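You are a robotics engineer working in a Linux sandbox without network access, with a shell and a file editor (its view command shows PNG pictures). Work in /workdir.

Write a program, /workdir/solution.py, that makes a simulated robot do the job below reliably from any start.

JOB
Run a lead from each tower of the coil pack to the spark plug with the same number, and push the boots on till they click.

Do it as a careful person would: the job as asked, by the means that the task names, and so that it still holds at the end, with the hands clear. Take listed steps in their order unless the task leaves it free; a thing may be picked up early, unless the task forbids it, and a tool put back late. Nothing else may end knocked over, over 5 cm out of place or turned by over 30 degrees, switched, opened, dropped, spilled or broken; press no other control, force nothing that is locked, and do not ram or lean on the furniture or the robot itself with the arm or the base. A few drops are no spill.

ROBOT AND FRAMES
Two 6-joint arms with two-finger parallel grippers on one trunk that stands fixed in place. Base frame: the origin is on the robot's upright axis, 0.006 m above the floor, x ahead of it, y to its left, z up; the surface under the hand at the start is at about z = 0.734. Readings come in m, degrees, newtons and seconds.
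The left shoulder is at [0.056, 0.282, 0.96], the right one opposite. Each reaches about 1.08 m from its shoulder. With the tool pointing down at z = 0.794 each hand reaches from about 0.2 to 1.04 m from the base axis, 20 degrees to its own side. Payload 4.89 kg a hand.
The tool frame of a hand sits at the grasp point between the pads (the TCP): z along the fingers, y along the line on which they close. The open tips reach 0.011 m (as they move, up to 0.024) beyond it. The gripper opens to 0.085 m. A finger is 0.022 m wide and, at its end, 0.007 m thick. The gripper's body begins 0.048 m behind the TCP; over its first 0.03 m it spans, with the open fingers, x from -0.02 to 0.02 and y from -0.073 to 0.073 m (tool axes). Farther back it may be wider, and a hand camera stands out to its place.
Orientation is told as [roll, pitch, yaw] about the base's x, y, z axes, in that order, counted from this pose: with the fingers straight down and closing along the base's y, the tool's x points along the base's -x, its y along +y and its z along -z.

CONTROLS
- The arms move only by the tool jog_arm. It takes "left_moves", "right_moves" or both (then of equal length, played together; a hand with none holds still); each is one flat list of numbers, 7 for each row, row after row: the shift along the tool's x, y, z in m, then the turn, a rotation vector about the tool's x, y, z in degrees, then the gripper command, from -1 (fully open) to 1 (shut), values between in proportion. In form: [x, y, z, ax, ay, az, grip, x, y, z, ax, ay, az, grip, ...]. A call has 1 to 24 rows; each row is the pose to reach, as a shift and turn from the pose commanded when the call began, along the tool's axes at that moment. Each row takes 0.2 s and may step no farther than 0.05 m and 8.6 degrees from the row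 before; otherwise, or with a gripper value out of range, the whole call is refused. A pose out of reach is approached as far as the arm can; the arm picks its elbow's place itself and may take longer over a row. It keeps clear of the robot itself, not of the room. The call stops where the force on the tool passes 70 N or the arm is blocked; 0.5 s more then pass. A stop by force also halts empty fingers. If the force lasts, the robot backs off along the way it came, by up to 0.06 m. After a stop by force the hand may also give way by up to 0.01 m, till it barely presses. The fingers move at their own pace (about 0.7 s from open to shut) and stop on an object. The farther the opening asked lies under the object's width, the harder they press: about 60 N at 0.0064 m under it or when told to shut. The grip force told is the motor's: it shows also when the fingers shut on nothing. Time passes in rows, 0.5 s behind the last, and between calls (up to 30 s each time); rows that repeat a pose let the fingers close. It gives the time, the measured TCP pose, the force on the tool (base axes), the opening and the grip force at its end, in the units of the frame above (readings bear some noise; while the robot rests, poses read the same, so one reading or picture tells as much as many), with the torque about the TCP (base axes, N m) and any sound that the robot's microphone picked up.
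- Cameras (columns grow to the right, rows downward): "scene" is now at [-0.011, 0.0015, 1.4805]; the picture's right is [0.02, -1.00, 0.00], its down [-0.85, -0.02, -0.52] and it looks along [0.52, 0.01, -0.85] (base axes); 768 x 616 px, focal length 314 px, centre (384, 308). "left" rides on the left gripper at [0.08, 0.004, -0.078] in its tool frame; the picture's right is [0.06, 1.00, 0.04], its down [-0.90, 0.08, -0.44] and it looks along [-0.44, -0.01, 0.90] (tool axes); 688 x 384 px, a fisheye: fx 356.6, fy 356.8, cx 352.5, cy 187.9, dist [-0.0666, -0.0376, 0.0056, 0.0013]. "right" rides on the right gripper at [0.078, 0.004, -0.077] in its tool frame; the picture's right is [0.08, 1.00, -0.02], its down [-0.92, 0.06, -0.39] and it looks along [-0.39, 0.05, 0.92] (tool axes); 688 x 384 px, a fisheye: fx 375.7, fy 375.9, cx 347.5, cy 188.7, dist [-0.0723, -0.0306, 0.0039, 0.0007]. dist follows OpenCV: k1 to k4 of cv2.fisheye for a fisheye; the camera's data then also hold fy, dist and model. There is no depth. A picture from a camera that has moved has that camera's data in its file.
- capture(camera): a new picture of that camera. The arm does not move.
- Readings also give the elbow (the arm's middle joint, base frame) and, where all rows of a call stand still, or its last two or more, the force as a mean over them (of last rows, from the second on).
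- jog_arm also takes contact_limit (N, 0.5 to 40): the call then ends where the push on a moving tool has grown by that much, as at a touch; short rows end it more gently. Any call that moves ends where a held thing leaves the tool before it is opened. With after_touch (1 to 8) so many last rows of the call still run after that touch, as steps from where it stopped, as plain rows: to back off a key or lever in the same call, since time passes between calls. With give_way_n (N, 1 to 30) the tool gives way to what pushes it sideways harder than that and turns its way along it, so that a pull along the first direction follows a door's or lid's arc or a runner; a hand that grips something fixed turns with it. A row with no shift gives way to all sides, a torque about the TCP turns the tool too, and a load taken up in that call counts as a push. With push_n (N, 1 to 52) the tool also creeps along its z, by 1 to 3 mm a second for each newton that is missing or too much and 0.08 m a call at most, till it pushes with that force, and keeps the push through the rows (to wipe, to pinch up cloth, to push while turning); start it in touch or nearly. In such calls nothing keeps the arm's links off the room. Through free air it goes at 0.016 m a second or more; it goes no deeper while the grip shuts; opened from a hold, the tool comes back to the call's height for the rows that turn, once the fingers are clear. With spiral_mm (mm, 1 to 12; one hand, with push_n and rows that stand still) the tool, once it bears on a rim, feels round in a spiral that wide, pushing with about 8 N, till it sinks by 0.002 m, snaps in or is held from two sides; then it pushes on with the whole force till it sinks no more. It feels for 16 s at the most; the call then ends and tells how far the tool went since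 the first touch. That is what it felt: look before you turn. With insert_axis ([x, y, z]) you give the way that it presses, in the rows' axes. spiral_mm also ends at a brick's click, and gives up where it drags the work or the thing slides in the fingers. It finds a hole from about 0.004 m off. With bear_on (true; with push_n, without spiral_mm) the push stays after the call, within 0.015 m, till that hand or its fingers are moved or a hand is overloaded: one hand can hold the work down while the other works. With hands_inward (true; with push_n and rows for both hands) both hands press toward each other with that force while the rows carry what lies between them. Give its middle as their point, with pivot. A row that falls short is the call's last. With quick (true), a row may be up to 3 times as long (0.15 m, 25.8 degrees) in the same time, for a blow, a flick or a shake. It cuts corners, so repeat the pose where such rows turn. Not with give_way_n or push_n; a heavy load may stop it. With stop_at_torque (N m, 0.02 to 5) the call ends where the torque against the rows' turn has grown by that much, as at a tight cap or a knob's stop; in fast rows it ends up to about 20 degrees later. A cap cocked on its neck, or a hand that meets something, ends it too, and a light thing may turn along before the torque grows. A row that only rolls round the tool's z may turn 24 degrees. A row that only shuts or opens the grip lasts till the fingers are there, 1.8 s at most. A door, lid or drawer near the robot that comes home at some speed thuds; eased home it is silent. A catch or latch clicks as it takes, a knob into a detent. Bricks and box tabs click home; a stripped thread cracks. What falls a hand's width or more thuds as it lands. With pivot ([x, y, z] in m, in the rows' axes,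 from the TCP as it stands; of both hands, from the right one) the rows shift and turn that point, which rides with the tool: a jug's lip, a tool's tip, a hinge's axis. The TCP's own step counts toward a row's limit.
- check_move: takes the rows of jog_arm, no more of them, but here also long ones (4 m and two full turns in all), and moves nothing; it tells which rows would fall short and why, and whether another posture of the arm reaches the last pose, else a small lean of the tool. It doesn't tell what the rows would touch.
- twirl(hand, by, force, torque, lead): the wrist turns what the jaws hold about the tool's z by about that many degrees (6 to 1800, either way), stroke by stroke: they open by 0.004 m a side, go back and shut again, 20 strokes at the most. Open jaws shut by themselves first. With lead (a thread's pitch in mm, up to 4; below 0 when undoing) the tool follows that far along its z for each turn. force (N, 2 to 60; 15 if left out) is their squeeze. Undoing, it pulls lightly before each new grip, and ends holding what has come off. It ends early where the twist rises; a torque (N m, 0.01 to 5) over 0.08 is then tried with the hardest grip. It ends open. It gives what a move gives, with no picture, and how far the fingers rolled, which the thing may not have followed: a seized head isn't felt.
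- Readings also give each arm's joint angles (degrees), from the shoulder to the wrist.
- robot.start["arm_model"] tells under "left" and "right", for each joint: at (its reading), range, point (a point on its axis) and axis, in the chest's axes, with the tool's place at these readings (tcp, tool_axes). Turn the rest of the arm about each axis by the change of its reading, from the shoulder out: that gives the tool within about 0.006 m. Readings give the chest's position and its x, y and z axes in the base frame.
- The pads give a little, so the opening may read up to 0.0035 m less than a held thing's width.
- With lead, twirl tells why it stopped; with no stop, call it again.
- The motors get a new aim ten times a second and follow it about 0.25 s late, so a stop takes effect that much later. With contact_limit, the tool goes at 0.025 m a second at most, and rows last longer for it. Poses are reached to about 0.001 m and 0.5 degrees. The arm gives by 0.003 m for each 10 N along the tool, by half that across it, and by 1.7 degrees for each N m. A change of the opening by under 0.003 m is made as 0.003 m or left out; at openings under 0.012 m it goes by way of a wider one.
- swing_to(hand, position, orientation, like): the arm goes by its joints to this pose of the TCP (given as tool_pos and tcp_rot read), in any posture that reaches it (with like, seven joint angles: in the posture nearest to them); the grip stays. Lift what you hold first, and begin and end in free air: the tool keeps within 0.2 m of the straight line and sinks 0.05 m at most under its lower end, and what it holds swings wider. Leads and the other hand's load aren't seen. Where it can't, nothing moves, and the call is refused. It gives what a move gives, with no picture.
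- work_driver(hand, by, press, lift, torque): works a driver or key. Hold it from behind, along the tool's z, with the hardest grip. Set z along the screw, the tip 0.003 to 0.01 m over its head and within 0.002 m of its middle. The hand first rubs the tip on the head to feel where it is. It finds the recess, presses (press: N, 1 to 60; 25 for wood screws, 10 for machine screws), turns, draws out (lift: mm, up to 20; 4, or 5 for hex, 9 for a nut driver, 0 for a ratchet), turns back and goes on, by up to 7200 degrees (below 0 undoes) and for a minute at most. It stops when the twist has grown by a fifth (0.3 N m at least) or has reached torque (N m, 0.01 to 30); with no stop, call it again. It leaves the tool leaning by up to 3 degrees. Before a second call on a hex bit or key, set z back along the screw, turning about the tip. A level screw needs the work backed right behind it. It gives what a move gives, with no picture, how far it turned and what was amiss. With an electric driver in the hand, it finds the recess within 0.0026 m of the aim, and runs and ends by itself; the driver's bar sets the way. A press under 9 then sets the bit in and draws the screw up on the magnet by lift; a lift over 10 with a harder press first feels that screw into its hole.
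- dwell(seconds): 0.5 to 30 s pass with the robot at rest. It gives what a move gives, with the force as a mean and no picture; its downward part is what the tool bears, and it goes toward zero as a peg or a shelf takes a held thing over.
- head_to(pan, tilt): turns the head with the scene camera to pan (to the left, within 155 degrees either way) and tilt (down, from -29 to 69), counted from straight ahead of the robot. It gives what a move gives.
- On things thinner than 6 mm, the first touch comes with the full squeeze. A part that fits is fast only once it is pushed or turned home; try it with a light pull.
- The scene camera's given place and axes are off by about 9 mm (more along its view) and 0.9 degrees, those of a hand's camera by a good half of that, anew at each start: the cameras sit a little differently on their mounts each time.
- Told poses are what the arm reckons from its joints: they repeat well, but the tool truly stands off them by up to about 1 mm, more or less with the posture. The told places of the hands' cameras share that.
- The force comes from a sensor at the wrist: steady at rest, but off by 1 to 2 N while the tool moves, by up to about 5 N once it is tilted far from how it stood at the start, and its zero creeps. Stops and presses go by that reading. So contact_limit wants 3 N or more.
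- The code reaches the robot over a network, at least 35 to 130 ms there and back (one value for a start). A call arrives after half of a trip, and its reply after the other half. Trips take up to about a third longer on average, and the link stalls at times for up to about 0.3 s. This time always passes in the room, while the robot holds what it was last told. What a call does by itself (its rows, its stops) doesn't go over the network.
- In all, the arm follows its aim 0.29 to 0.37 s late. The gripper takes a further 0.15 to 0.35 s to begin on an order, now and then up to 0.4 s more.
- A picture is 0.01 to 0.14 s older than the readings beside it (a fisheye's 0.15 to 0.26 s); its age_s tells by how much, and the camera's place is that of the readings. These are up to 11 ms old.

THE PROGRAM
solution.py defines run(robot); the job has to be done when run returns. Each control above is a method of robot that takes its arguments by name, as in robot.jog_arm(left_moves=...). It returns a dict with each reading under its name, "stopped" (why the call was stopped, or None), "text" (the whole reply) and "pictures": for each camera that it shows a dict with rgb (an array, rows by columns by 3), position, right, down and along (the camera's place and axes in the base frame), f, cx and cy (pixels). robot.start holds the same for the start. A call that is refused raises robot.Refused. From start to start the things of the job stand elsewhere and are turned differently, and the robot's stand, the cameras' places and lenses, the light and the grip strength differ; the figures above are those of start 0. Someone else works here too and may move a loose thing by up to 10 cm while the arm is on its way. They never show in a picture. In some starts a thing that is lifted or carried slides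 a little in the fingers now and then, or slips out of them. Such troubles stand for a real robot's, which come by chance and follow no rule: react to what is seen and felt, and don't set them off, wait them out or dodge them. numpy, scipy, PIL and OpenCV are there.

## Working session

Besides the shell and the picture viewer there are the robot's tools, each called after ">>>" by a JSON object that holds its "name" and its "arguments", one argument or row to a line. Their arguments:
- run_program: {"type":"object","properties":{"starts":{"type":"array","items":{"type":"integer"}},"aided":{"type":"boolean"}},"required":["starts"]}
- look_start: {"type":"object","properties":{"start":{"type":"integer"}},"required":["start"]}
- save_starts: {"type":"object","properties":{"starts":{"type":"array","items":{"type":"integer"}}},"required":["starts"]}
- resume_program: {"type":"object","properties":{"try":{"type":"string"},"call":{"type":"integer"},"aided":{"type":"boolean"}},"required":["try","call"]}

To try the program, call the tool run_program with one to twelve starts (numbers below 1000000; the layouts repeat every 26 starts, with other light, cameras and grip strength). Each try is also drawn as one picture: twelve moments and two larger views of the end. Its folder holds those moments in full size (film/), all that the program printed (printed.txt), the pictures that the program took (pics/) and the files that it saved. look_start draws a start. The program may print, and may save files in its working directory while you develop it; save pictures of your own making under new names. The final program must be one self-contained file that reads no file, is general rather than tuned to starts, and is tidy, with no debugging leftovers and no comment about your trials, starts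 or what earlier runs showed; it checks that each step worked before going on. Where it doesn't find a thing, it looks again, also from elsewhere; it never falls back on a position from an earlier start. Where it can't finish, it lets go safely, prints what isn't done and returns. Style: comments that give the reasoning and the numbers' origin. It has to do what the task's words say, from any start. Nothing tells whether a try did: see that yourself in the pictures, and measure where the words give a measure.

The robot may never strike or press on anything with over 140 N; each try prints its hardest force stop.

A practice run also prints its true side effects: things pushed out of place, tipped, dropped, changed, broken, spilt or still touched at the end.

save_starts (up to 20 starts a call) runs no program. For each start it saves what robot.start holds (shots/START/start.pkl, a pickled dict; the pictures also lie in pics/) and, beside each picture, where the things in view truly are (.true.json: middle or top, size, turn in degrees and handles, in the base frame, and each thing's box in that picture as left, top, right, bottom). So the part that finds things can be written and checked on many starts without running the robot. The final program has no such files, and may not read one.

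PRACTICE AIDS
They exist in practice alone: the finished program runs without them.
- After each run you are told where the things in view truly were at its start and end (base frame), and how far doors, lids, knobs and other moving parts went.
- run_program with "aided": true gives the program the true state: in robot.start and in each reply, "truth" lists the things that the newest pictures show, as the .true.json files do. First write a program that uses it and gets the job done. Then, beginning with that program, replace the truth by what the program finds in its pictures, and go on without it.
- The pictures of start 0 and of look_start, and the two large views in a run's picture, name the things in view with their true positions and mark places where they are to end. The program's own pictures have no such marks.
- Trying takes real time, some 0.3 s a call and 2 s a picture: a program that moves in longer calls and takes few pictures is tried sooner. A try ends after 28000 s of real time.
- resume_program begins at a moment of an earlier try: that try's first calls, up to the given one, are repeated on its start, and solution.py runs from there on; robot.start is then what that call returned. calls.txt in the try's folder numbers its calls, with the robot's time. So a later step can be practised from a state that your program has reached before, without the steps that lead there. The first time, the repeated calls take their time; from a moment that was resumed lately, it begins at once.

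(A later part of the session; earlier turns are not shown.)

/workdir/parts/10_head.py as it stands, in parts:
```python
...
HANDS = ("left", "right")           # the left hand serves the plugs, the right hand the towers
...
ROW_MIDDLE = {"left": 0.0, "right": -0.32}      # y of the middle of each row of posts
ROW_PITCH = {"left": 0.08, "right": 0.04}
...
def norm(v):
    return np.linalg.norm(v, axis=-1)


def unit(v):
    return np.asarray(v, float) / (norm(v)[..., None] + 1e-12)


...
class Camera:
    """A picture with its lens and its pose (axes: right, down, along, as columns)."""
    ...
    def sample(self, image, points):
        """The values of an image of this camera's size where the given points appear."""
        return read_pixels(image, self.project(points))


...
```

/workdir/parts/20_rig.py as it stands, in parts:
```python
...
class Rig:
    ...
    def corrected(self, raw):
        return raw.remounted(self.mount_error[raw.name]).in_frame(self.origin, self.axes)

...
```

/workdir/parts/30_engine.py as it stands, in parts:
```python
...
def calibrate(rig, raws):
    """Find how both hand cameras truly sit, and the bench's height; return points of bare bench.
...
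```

```bash
cd /workdir && cat parts/30_engine.py dev/e4.py dev/mont.py dev/base.py
```

```text
# ---------------------------------------------------------------------------------------------
# Finding the engine, calibrating the hand cameras, reading the labels
# ---------------------------------------------------------------------------------------------

BENCH_GUESS = 0.74      # base z of the bench to within about 1 cm; the calibration measures it


def log_colours(rgb, blur):
    """In logarithms, differences between pixels depend neither on exposure nor on colour cast."""
    return np.log(cv2.GaussianBlur(rgb.astype(np.float32), (0, 0), blur) + 12)


def find_engine(camera):
    """(score, origin, yaw) of the bench frame, from the head camera, good to about 2 cm.

    Every place and heading is tried against the pattern of four yellow labels over white plugs,
    with four white labels on black beside them. The true place scores over 0.3.
    """
    cell = 0.004
    xs, ys = np.arange(0.3, 1.3, cell), np.arange(-0.9, 0.8, cell)
    red, green, blue = np.moveaxis(log_colours(camera.rgb, 0.8), -1, 0)

    def layer(image, height):
        return camera.sample(image, level_grid(xs, ys, BENCH_GUESS + height))

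    def at(image, offset):
        shift = np.float32([[1, 0, offset[1] / cell], [0, 1, offset[0] / cell]])
        return cv2.warpAffine(image, shift, image.shape[::-1], borderMode=cv2.BORDER_REPLICATE,
                              flags=cv2.INTER_LINEAR | cv2.WARP_INVERSE_MAP)

    def beside(image, offset):
        return at(image, offset), at(image, -offset)

    def all_of(maps):
        return (np.min(maps, 0) + np.mean(maps, 0)) / 2

    label_height = POST_HEIGHT + LABEL_OVER_POST["left"]
    grey = (red + green + blue) / 3
    yellow = cv2.blur(layer(green - blue - np.maximum(red - green - 0.2, 0), label_height), (5, 3))
    white = layer(np.minimum(np.minimum(red, green), blue), POST_HEIGHT)
    upper, lower = cv2.blur(layer(grey, label_height), (5, 3)), layer(grey, POST_HEIGHT)
    best = (-np.inf, None, None)
    for yaw in range(-54, 55, 2):
        ahead, left = turn(yaw=yaw).T[:2]
        plug = white - np.maximum(*beside(white, 0.016 * left))
        label = yellow - np.maximum(*beside(yellow, 0.03 * left)) + 0.3 * at(plug, -0.033 * ahead)
        plugs = all_of([at(label, k * ROW_PITCH["left"] * left) for k in (-1.5, -0.5, 0.5, 1.5)])
        tower = at(np.maximum(*beside(lower, 0.02 * left)), -0.012 * ahead)
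        gap = np.minimum(*beside(upper, 0.02 * left)) - (upper + tower) / 2
        towers = all_of([at(gap, k * ROW_PITCH["right"] * left) for k in (-1, 0, 1)])
        # The camera's own error lets the coil pack appear up to 2 cm off beside the head.
        towers = at(cv2.dilate(towers, np.ones((11, 11))), ROW_MIDDLE["right"] * left)
        score = np.sqrt(np.maximum(plugs, 0) * np.maximum(towers, 0))
        i, j = np.unravel_index(score.argmax(), score.shape)
        if score[i, j] > best[0]:
            best = (score[i, j], np.array([xs[i], ys[j], BENCH_GUESS]), yaw)
    return best


def match_stains(cameras, clear, height, cell, search):
    """Pairs (camera, bench point, other camera, bench point) that show the same stain."""
    half = 12
    grid = level_grid(np.arange(-0.44, 0.02, cell), np.arange(-0.8, 0.5, cell), height)
    flats, quality = [], []
    for camera in cameras:
        pixels = camera.project(grid)
        colours = read_pixels(log_colours(camera.rgb, 0.6), pixels)
        grey, redness = colours.mean(-1), colours[..., 0] - colours[..., 1]
        distance = norm(grid - camera.pos)
        # Use only bare bench (not dark, not orange), seen at less than 60 degrees' slant.
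        bare = (read_pixels(clear[camera.name], pixels) > 0.99) & (camera.pos[2] > distance / 2)
        if bare.any():
            bare &= (grey > np.median(grey[bare]) - 0.7) & (redness < np.median(redness[bare]) + 0.3)
        bare = cv2.erode(bare.astype(np.uint8), np.ones((2 * half + 5,) * 2), borderValue=0)
        flats.append(cv2.GaussianBlur(grey, (0, 0), 0.8) - cv2.GaussianBlur(grey, (0, 0), 6))
        quality.append((bare / distance).astype(np.float32))
    pairs, wide = [], half + search
    for r in range(wide, grid.shape[0] - wide, half):
        for c in range(wide, grid.shape[1] - wide, half):
            here = np.array([q[r, c] for q in quality])
            nearest = here.argmax()
            patch = flats[nearest][r - half:r + half + 1, c - half:c + half + 1]
            for other in np.flatnonzero(here):
                if other != nearest:
                    area = flats[other][r - wide:r + wide + 1, c - wide:c + wide + 1]
                    likeness, place = peak(cv2.matchTemplate(area, patch, cv2.TM_CCOEFF_NORMED))
                    if likeness > 0.7:
                        shift = np.r_[(place - search) * cell, 0]
                        pairs.append((nearest, grid[r, c], other, grid[r, c] + shift))
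    return [np.array(column) for column in zip(*pairs)]


def calibrate(rig, raws):
    """Find how both hand cameras truly sit, and the bench's height; return points of bare bench.

    The told mounts are off by several mm, more than a boot forgives. A stain must lie at one place
    in all pictures; with the hands turned and tilted between them, that fixes all 13 unknowns.
    """
    clear = {hand: rig.clear_view(hand, FULL_OPEN) for hand in HANDS}
    told = [raw.in_frame(rig.origin, rig.axes) for raw in raws]

    def cameras_for(unknowns):
        errors = dict(zip(HANDS, unknowns[:12].reshape(2, 6)))
        return [camera.remounted(errors[camera.name]) for camera in told]

    def poses_for(unknowns):
        cameras = cameras_for(unknowns)
        return np.array([c.pos for c in cameras]), np.array([c.axes for c in cameras])

    def landing_points(unknowns, sights):
        places, axes = poses_for(unknowns)
        points = []
        for index, own_rays in sights:
            rays = np.einsum("nij,nj->ni", axes[index], own_rays)
            points.append(places[index] + rays * (unknowns[12] - places[index, 2:]) / rays[:, 2:])
        return points

    def misfit(unknowns, sights):
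        first, second = landing_points(unknowns, sights)
        return np.r_[(first - second)[:, :2].ravel() / 0.0004, unknowns / 0.01]

    unknowns = np.zeros(13)
    for cell, search in ((0.002, 16), (0.001, 4)):
        pairs = match_stains(cameras_for(unknowns), clear, unknowns[12], cell, search)
        if not pairs:
            return None
        places, axes = poses_for(unknowns)
        sights = [(index, np.einsum("nij,ni->nj", axes[index], points - places[index]))
                  for index, points in (pairs[:2], pairs[2:])]
        for loss in ("soft_l1", "cauchy"):
            unknowns = least_squares(misfit, unknowns, args=(sights,), loss=loss, x_scale=0.01,
                                     max_nfev=25).x
    first, second = landing_points(unknowns, sights)
    agree = norm(first - second) < 0.001
    if agree.sum() < 300 or agree.mean() < 0.6:
        return None
    rig.mount_error.update(zip(HANDS, unknowns[:12].reshape(2, 6)))
    bench = rig.origin + first[agree] @ rig.axes.T
    rig.shift_frame(unknowns[12] * Z, 0.0)
    return bench


import pickle,time
def survey_views():
    out=[]
    for k,y in enumerate((0.22,0.05,-0.12)):
        for j,x in list(enumerate((-0.07,-0.16,-0.30)))[::(1,-1)[k%2]]:
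            yy=y+(0,.04,-.02)[j]
            out.append({'left':((x,yy,0.29),10,90),'right':((x,yy-0.43,0.29),10,-90)})
    return out
def run(robot):
    t=time.time(); rig=Rig(robot)
    rig.move({h:(np.array([.45,.42*SIDE[h],1.15]),tool_axes()) for h in HANDS})
    o=robot.capture(camera='scene'); truth=o['truth']
    s,o,yaw=find_engine(Camera('scene',o['pictures']['scene'])); print(s,o,yaw); rig.shift_frame(o,yaw)
    V=[]
    for x,z,tilt,dy in ((-.12,.31,33,0.0),(-.17,.26,50,.05),(-.21,.21,63,-.04),(-.25,.17,10,0.08)):
        V.append({h:((x,ROW_MIDDLE[h]+dy*SIDE[h]*(1 if h=='left' else .5),z),tilt,0) for h in HANDS})
    V.append({h:((-.2,-.15+.33*SIDE[h],.19),25,-45*SIDE[h]) for h in HANDS})
    V.append({h:((-.2,-.15+.25*SIDE[h],.19),35,90*SIDE[h]) for h in HANDS})
    raws=[]
    for v in V+survey_views():
        raws+=rig.look(v)
        e=[norm(rig.pose(h)[0]-rig.viewing_pose(h,*v[h])[0]) for h in v]
        if rig.reply['stopped'] or max(e)>.006: print(len(raws)//2,np.round(e,3),rig.reply['stopped'])
    pickle.dump(dict(raws=[r.__dict__ for r in raws],origin=rig.origin,axes=rig.axes,start=robot.start,truth=truth),open('data.pkl','wb'))
    t1=time.time(); b=calibrate(rig,raws); print(None if b is None else len(b),rig.origin[2].round(4),np.median([x['foot_top_z'][0] for x in truth if x['name']=='lead boot']),round(t1-t),round(time.time()-t1))
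import sys,glob,cv2,numpy as np,os
def mont(files,out,cols=2,w=688,h=384):
    ims=[]
    for f in files:
        im=cv2.imread(f) if isinstance(f,str) else f
        s=min(w/im.shape[1],h/im.shape[0]); im=cv2.resize(im,None,fx=s,fy=s,interpolation=cv2.INTER_CUBIC if s>1 else cv2.INTER_AREA)
        c=np.zeros((h,w,3),np.uint8); c[:im.shape[0],:im.shape[1]]=im[:h,:w]
        if isinstance(f,str): cv2.putText(c,os.path.basename(f)[:-4],(4,16),0,0.5,(0,255,255),1)
        ims.append(c)
    while len(ims)%cols: ims.append(ims[0]*0)
    cv2.imwrite(out,np.vstack([np.hstack(ims[i:i+cols]) for i in range(0,len(ims),cols)]),[1,92])
if __name__=='__main__':
    d=sys.argv[1]; fs=sorted(glob.glob(d+'/pics/*.png'))
    if len(sys.argv)>2: fs=[f for f in fs if int(os.path.basename(f).split('_')[0]) in map(int,sys.argv[2:])]
    mont(fs,'view/a.jpg')
import numpy as np, cv2, pickle, time
from scipy.spatial.transform import Rotation as Rot
R0=np.diag([-1.,1.,-1.])
def unit(v): v=np.asarray(v,float); return v/np.linalg.norm(v,axis=-1,keepdims=True)
def rpy(r,p,y): return Rot.from_euler('xyz',[r,p,y],degrees=True).as_matrix()@R0
class Cam:
    def __init__(s,p):
        s.rgb=p.get('rgb'); s.pos=np.array(p['position'],float)
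        M=np.array([p['right'],p['down'],p['along']],float).T
        u,_,vt=np.linalg.svd(M); s.R=u@vt
        s.f=np.array([p['f'],p.get('fy',p['f'])]); s.c=np.array([p['cx'],p['cy']])
        s.k=np.array(p['dist']) if p.get('model')=='fisheye' else None
    def project(s,P):
        q=(np.asarray(P,float)-s.pos)@s.R
        if s.k is None: return q[...,:2]/np.maximum(q[...,2:],1e-6)*s.f+s.c
        r=np.hypot(q[...,0],q[...,1])+1e-12; t=np.arctan2(r,q[...,2]); t2=t*t
        d=t*(1+t2*(s.k[0]+t2*(s.k[1]+t2*(s.k[2]+t2*s.k[3]))))
        return q[...,:2]*(d/r)[...,None]*s.f+s.c
    def ray(s,uv):
        m=(np.asarray(uv,float)-s.c)/s.f
        if s.k is None: return unit(np.concatenate([m,np.ones_like(m[...,:1])],-1))@s.R.T
        d=np.linalg.norm(m,axis=-1)+1e-12; t=d.copy()
        for _ in range(12):
            t2=t*t; t=d/(1+t2*(s.k[0]+t2*(s.k[1]+t2*(s.k[2]+t2*s.k[3]))))
        return np.concatenate([m*(np.sin(t)/d)[...,None],np.cos(t)[...,None]],-1)@s.R.T
    def on_z(s,uv,z):
        r=s.ray(uv); return s.pos+r*((z-s.pos[2])/r[...,2])[...,None]
class Bot:
    def __init__(s,robot):
        s.r=robot; s.last=robot.start; s.grip={'left':-1.,'right':-1.}; s.n=0
    def pose(s,h): return np.array(s.last[h+'_tool_pos']),rpy(*s.last[h+'_tcp_rot'])
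    def rows(s,h,p,R,n=None,step=0.045,turn=8.):
        p0,Ra=s.pose(h); d=Ra.T@(np.asarray(p)-p0); w=Rot.from_matrix(Ra.T@R).as_rotvec(degrees=True)
        need=max(1,int(np.ceil(max(np.linalg.norm(d)/step,np.linalg.norm(w)/turn))))
        if n is None: return need
        return [[*(d*(i+1)/n),*(w*(i+1)/n),s.grip[h]] for i in range(n)]
    def move(s,goals,step=0.045,turn=8.,**kw):
        while True:
            n=max(s.rows(h,*g,step=step,turn=turn) for h,g in goals.items())
            a={h+'_moves':[float(x) for r in s.rows(h,*g,n=n)[:24] for x in r] for h,g in goals.items()}
            s.last=s.r.jog_arm(**a,**kw)
            if s.last['stopped']: print('STOP',s.last['stopped'])
            if n<=24 or s.last['stopped']: return s.last
    def snap(s,c,tag=''):
        o=s.r.capture(camera=c); p=o['pictures'][c]
        pickle.dump(dict(pic=p,cam=c,read={k:v for k,v in s.last.items() if k not in('pictures',)},truth=o.get('truth')),open(f'snap{s.n:03d}_{c}{tag}.pkl','wb')); s.n+=1
        return Cam(p)
```

```bash
cd /workdir && cat dev/e3.py dev/e5.py dev/e6.py; ls runs/011_start0 runs/011_start0/pics | head -60
```

```text
ZT=0.734; YAW=-1.146; U=np.array([np.cos(np.radians(YAW)),np.sin(np.radians(YAW)),0]); V=np.array([-U[1],U[0],0]); UP=np.array([0,0,1.])
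PLUG={n:np.array([.5322,.08825,.794])+V*(.12-.08*i) for i,n in enumerate((1,2,3,4))}
TOW={n:np.array([.5256,-.232,.794])+V*(.06-.04*i) for i,n in enumerate((1,4,2,3))}
STD=None
def extra(o):
    return [l for l in o['text'].split('\n') if not l.startswith(('left','right','chest','head','time'))]
def leads(truth):
    out=[]; B=[np.array(x['centre']) for x in truth if x['name']=='lead boot']
    for x in truth:
        if x['name']=='plug lead':
            e=[]
            for c in (x['corners'][0],x['corners'][1]):
                b=min(B,key=lambda b:abs(np.linalg.norm(b-c)-.026)); e.append((b,unit(b-c)))
            out.append(sorted(e,key=lambda q:-q[0][1]))
    return out
def run(robot):
    b=Bot(robot); t=time.time()
    def grip(**w):
        for h in w: b.grip[h]=1-2*w[h]/.085
        b.last=robot.jog_arm(**{h+'_moves':[0,0,0,0,0,0,b.grip[h]]*2 for h in w})
        print('grip',[(b.last[h+'_grip_width'],b.last[h+'_grasp_force'],b.last[h+'_ft_force']) for h in w],extra(b.last))
    def tru(): 
        o=robot.capture(camera='scene'); return o['truth']
    L=leads(robot.start['truth'])
    for n,k in ((4,3),(2,1)):
        e=dict(zip(('left','right'),L[k]))
        R={h:rpy(0,0,np.degrees(np.arctan2(e[h][1][1],e[h][1][0]))) for h in e}
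        P={h:np.r_[e[h][0][:2],ZT+.026] for h in e}
        b.move({h:(P[h]+UP*.2,R[h]) for h in e}); grip(left=.034,right=.034)
        b.move({h:(P[h]+UP*.04,R[h]) for h in e}); b.snap('left'); b.snap('right')
        b.move({h:(P[h],R[h]) for h in e},contact_limit=8); print([b.last[h+'_tool_pos'] for h in e])
        grip(left=0,right=0); b.snap('left'); b.snap('right')
        b.move({h:(P[h]+UP*.01-U*.1,R[h]) for h in e},step=.02)
        b.move({h:(P[h]+UP*.15-U*.1,R[h]) for h in e},step=.02); b.snap('scene'); b.snap('left')
        Ri=rpy(0,0,YAW); T={'left':PLUG[n]+UP*.017-U*(.027+.049),'right':TOW[n]+UP*.017-U*(.027+.049)}
        b.move({h:(T[h]-U*.015,Ri) for h in e},step=.02,turn=5);b.move({h:(T[h]-U*.01,Ri) for h in e})
        b.snap('scene'); b.snap('left'); b.snap('right')
        print([x for x in tru() if x['name']=='lead boot' and x['centre'][2]>.77],[b.last[h+'_tool_pos'] for h in e])
        for h in e:
            b.move({h:(T[h]-U*.002,Ri)})
            for i in range(30):
                o=b.last=robot.jog_arm(**{h+'_moves':[-.0015,0,0,0,0,0,1]*2})
                d=np.array(o[h+'_tool_pos'])-T[h]; print(h,np.round([d@U*1e3,d@V*1e3,d[2]*1e3],1),o[h+'_tcp_rot'],o[h+'_ft_force'],o[h+'_moment'],extra(o))
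                if np.linalg.norm(o[h+'_ft_force'])>50: break
            b.snap(h)
            b.last=robot.jog_arm(**{h+'_moves':[.005,0,0,0,0,0,1]*2})
            grip(**{h:.03}); b.snap(h)
            p,_=b.pose(h); b.move({h:(p+UP*.06,Ri)},step=.02); b.snap(h)
        print([x for x in tru() if x['name']=='lead boot' and x['centre'][2]>.77],time.time()-t)
        b.move({h:(b.pose(h)[0]+UP*.1-U*.05,Ri) for h in e})
import pickle,time
def extra(o): return [l for l in o['text'].split('\n') if not l.startswith(('left','right','chest','head','time'))]
def leads(truth):
    out=[]; B=[np.array(x['centre']) for x in truth if x['name']=='lead boot']
    for x in truth:
        if x['name']=='plug lead':
            e=[]
            for c in (x['corners'][0],x['corners'][2]):
                b=min(B,key=lambda b:abs(np.linalg.norm(b-c)-.026)); e.append((b,unit(b-c)))
            out.append(sorted(e,key=lambda q:-q[0][1]))
    return out
def run(robot):
    rig=Rig(robot); ZT=.734; A=np.array
    for g in ((A([.4,.2,.9]),tool_axes(yaw=90)),(A([1.2,.2,.9]),tool_axes(yaw=90)),(A([.2,.3,.9]),tool_axes(0,15,90)),(A([.545,-.25,1.12]),tool_axes()),(A([.4,.1,.9]),tool_axes(yaw=170))):
        t=time.time(); o=robot.check_move(**rig._as_moves({'left':[rig._way_to('left',g)]})); print({k:v for k,v in o.items() if k!='truth'},time.time()-t)
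    rig.set_opening({'right':.026})
    rig.move({'right':(A([.42,-.12,.92]),tool_axes()),'left':rig.viewing_pose('left',(.38,.17,.99),85,-90)},settle=2)
    D=[(rig.raw_picture('left').__dict__,rig.pose('right'))]
    rig.move({'right':(A([.38,-.12,.92]),tool_axes(yaw=-90))},settle=2); D.append((rig.raw_picture('left').__dict__,rig.pose('right')))
    rig.move({'right':(A([.38,-.12,.92]),tool_axes(yaw=0))})
    rig.move({'right':(A([.38,-.12,.92]),tool_axes(yaw=90))},settle=2); D.append((rig.raw_picture('left').__dict__,rig.pose('right')))
    pickle.dump(D,open('hand.pkl','wb'))
    rig.move({'right':(A([.35,-.27,.80]),tool_axes()),'left':(A([.4,.3,.95]),tool_axes())})
    for w in (.026,0.0):
        rig.set_opening({'right':w}); rig.move({'right':(A([.35,-.27,.764]),tool_axes())},settle=1)
        rig.move({'right':(A([.35,-.27,.752]),tool_axes())},step=.001,contact_limit=4); print('touch',w,rig.pose('right')[0][2]-ZT,rig.force('right'))
        rig.move({'right':(A([.35,-.27,.79]),tool_axes())})
    L=leads(robot.start['truth'])
    # pinch
    cam=Camera('scene',robot.start['pictures']['scene'])
    p=A([.437,.085,ZT+.0245]); R=tool_axes(yaw=-90)
    rig.set_opening({'right':.04}); rig.move({'right':(p+.15*Z,R),'left':(A([.4,.45,.95]),tool_axes())}); rig.move({'right':(p+.03*Z,R)},step=.02,settle=2); rig.raw_picture('right')
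    rig.move({'right':(p,R)},contact_limit=6); rig.set_opening({'right':0.0}); print('pinch',rig.width('right'),rig.reply['right_grasp_force'],rig.force('right')); rig.raw_picture('right')
    rig.move({'right':(p+.02*Z-.03*X,R)},step=.01); rig.raw_picture('scene')
    rig.move({'right':(p+.02*Z-.03*X,tool_axes(yaw=-125))},step=.01); rig.raw_picture('scene'); rig.raw_picture('right')
    rig.move({'right':(p+.08*Z-.03*X,tool_axes(yaw=-110))},step=.01); o=robot.capture(camera='scene'); print([x['centre'] for x in o['truth']][-4:]); rig.raw_picture('right')
    rig.move({'right':(p+.004*Z,tool_axes(yaw=-110))},step=.01); rig.set_opening({'right':.03}); rig.move({'right':(p+.15*Z,R)}); rig.raw_picture('scene')
    e=dict(zip(HANDS,L[2])); R={h:tool_axes(yaw=heading(e[h][1])) for h in e}; P={h:np.r_[e[h][0][:2],ZT+.026] for h in e}
    rig.move({h:(P[h]+Z*.15,R[h]) for h in e}); rig.set_opening({h:.03 for h in e}); rig.move({h:(P[h]+Z*.025,R[h]) for h in e}); rig.move({h:(P[h],R[h]) for h in e},contact_limit=6)
    rig.set_opening({h:0 for h in e}); print([rig.width(h) for h in e])
    Q={'left':(A([.33,.32,.86]),tool_axes(yaw=90)),'right':(A([.33,-.19,.86]),tool_axes(yaw=-90))}
    rig.move(Q,step=.02); rig.raw_picture('scene')
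    def rep(): print(round(norm(rig.pose('left')[0]-rig.pose('right')[0]),4),rig.force('left'),rig.force('right'),[rig.width(h) for h in e],extra(rig.reply))
    for step in (.005,.0015):
        rig.move({'left':(Q['left'][0]+.05*Y,Q['left'][1])},step=step,contact_limit=4); rep(); rig.raw_picture('scene'); rig.raw_picture('left')
        rig.jog({'left':[[.012,0,0,0,0,0]]*2}); rep()
    for i in range(12):
        rig.jog({'left':[[-.004,0,0,0,0,0]]*2}); rep()
    rig.raw_picture('scene'); rig.raw_picture('left')
import pickle,time
def extra(o): return [l for l in o['text'].split('\n') if not l.startswith(('left','right','chest','head','time'))]
def leads(truth):
    out=[]; B=[np.array(x['centre']) for x in truth if x['name']=='lead boot']
    for x in truth:
        if x['name']=='plug lead':
            e=[]
            for c in (x['corners'][0],x['corners'][2]):
                b=min(B,key=lambda b:abs(np.linalg.norm(b-c)-.026)); e.append((b,unit(b-c)))
            out.append(sorted(e,key=lambda q:-q[0][1]))
    return out
def run(robot):
    rig=Rig(robot); ZT=.734; A=np.array
    L=leads(robot.start['truth'])
    rig.move({'left':(A([.45,.25,.95]),tool_axes(yaw=80)),'right':(A([.45,-.6,1.05]),tool_axes())},settle=2)
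    def ok(p,R): return 'every row is in reach' in robot.check_move(**rig._as_moves({'left':[rig._way_to('left',(p,R))]}))['text']
    for z,lean,pit in ((.76,0,0),(.76,12,0),(.76,0,-15),(.76,0,15),(.85,0,0),(.93,0,15)):
        row=[]
        for az in (15,0,-15,-30,-45,-60,-75):
            lo,hi=.15,.6
            for i in range(6):
                r=(lo+hi)/2
                if ok(A([.06,.42,z])+turn(yaw=az)[:,0]*r,turn(pitch=lean)@tool_axes(pitch=pit,yaw=80)): hi=r
                else: lo=r
            row.append(round(hi,3))
        lo,hi=.6,1.1
        for i in range(7):
            r=(lo+hi)/2
            if ok(A([.06,.42,z])+turn(yaw=-30)[:,0]*r,turn(pitch=lean)@tool_axes(pitch=pit,yaw=80)): lo=r
            else: hi=r
        print(z,lean,pit,row,round(lo,3))
    rig.move({'right':(A([.4,-.3,1.0]),tool_axes())})
    e=dict(zip(HANDS,L[1])); R={h:tool_axes(yaw=heading(e[h][1])) for h in e}; P={h:np.r_[e[h][0][:2],ZT+.031] for h in e}
    rig.move({h:(P[h]+Z*.15,R[h]) for h in e}); rig.set_opening({h:.03 for h in e}); rig.move({h:(P[h]+Z*.025,R[h]) for h in e}); rig.move({h:(P[h],R[h]) for h in e},contact_limit=6)
    rig.set_opening({h:0 for h in e}); print([rig.width(h) for h in e])
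    Q={'left':(A([.38,.22,.86]),tool_axes(yaw=90)),'right':(A([.38,-.29,.86]),tool_axes(yaw=-90))}
    rig.move(Q,step=.02); rig.raw_picture('scene')
    def rep(): print(round(norm(rig.pose('left')[0]-rig.pose('right')[0]),4),rig.force('left'),rig.force('right'),[rig.width(h) for h in e],extra(rig.reply))
    for step in (.005,.0015):
        rig.move({'left':(Q['left'][0]+.05*Y,Q['left'][1])},step=step,contact_limit=4); rep(); rig.raw_picture('scene'); rig.raw_picture('left')
        rig.jog({'left':[[.012,0,0,0,0,0]]*2}); rep()
    for i in range(12):
        rig.jog({'left':[[-.004,0,0,0,0,0]]*2}); rep()
    rig.raw_picture('scene'); rig.raw_picture('left')
runs/011_start0:
calls.txt
data.pkl
film
film.png
pics
printed.txt
solution.py

runs/011_start0/pics:
000_left.json
000_left.png
000_right.json
000_right.png
000_scene.json
000_scene.png
002_scene.json
002_scene.png
004_left.json
004_left.png
005_right.json
005_right.png
008_left.json
008_left.png
009_right.json
009_right.png
011_left.json
011_left.png
012_right.json
012_right.png
014_left.json
014_left.png
015_right.json
015_right.png
018_left.json
018_left.png
019_right.json
019_right.png
021_left.json
021_left.png
022_right.json
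022_right.png
025_left.json
025_left.png
026_right.json
026_right.png
028_left.json
028_left.png
029_right.json
029_right.png
031_left.json
031_left.png
032_right.json
032_right.png
035_left.json
035_left.png
036_right.json
036_right.png
038_left.json
038_left.png
```

View /workdir/start0/pics/000_scene.png

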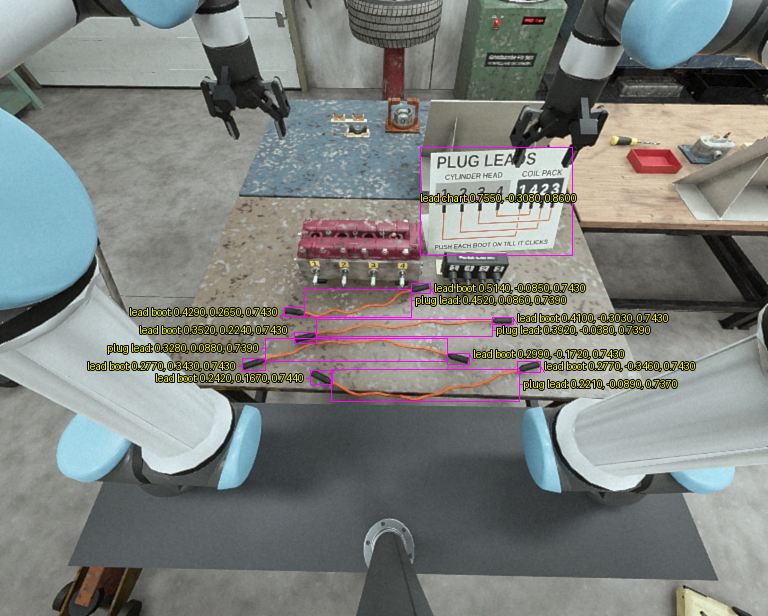

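```bash
cd /workdir && mkdir -p cache && cat > dev/lib.py <<'EOF'
import glob,pickle,os,sys,time
for _f in sorted(glob.glob('/workdir/parts/*.py')): exec(compile(open(_f).read(),_f,'exec'))
sys.path.insert(0,'/workdir/dev')
from mont import mont
np.set_printoptions(precision=4,suppress=True,linewidth=180)
class Fake:
    def __init__(s,start): s.start=start
def cam_from(d):
    c=Camera.__new__(Camera); c.__dict__.update(d); return c
def data_path(s):
    return sorted(glob.glob(f'/workdir/runs/0[01]?_start{s}/data.pkl'))[-1]
def load(s,recal=False):
    D=pickle.load(open(data_path(s),'rb'))
    rig=Rig(Fake(D['start'])); rig.origin,rig.axes=D['origin'],D['axes']
    raws=[cam_from(d) for d in D['raws']]
    c=f'/workdir/cache/cal{s}.pkl'
    if recal or not os.path.exists(c):
        b=calibrate(rig,raws); pickle.dump((rig.origin,rig.axes,rig.mount_error,b),open(c,'wb'))
    rig.origin,rig.axes,rig.mount_error,b=pickle.load(open(c,'rb'))
    return rig,raws,D['truth'],b
def true_leads(truth,rig=None):
    f=(lambda p:(np.array(p)-rig.origin)@rig.axes) if rig else np.array
    out=[]; B=[f(x['centre']) for x in truth if x['name']=='lead boot']
    for x in truth:
        if x['name']=='plug lead':
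            e=[]
            for c in (f(x['corners'][0]),f(x['corners'][2])):
                b=min(B,key=lambda b:abs(np.linalg.norm(b-c)-.026)); e.append((b,unit(b-c)))
            out.append(sorted(e,key=lambda q:-q[0][1]))
    return out
EOF
cat > dev/t1.py <<'EOF'
exec(open('/workdir/dev/lib.py').read())
ims=[]
for s in [0,1,2,3,4,5,6,7,8,9,10,12,25]:
    rig,raws,truth,b=load(s)
    if s in(1,5,9,12):
      for k in range(3):
        row=[]
        for j,h in enumerate(HANDS):
            c=rig.corrected(raws[2*k+j])
            ys=ROW_MIDDLE[h]-np.arange(-2.3,2.3,.0005/ROW_PITCH[h])*ROW_PITCH[h]*(1 if j==0 else 1.3); zs=np.arange(.125,.045,-.0005)
            gz,gy=np.meshgrid(zs,ys,indexing='ij'); row.append(c.sample(c.rgb,np.stack([gy*0,gy,gz],-1))[...,::-1])
        ims.append(np.hstack(row))
cv2.imwrite('view/a.jpg',cv2.resize(np.vstack(ims),None,fx=.7,fy=.7))
EOF
time python3 dev/t1.py
```

```text
real	1m34.953s
user	1m40.833s
sys	0m4.538s
```

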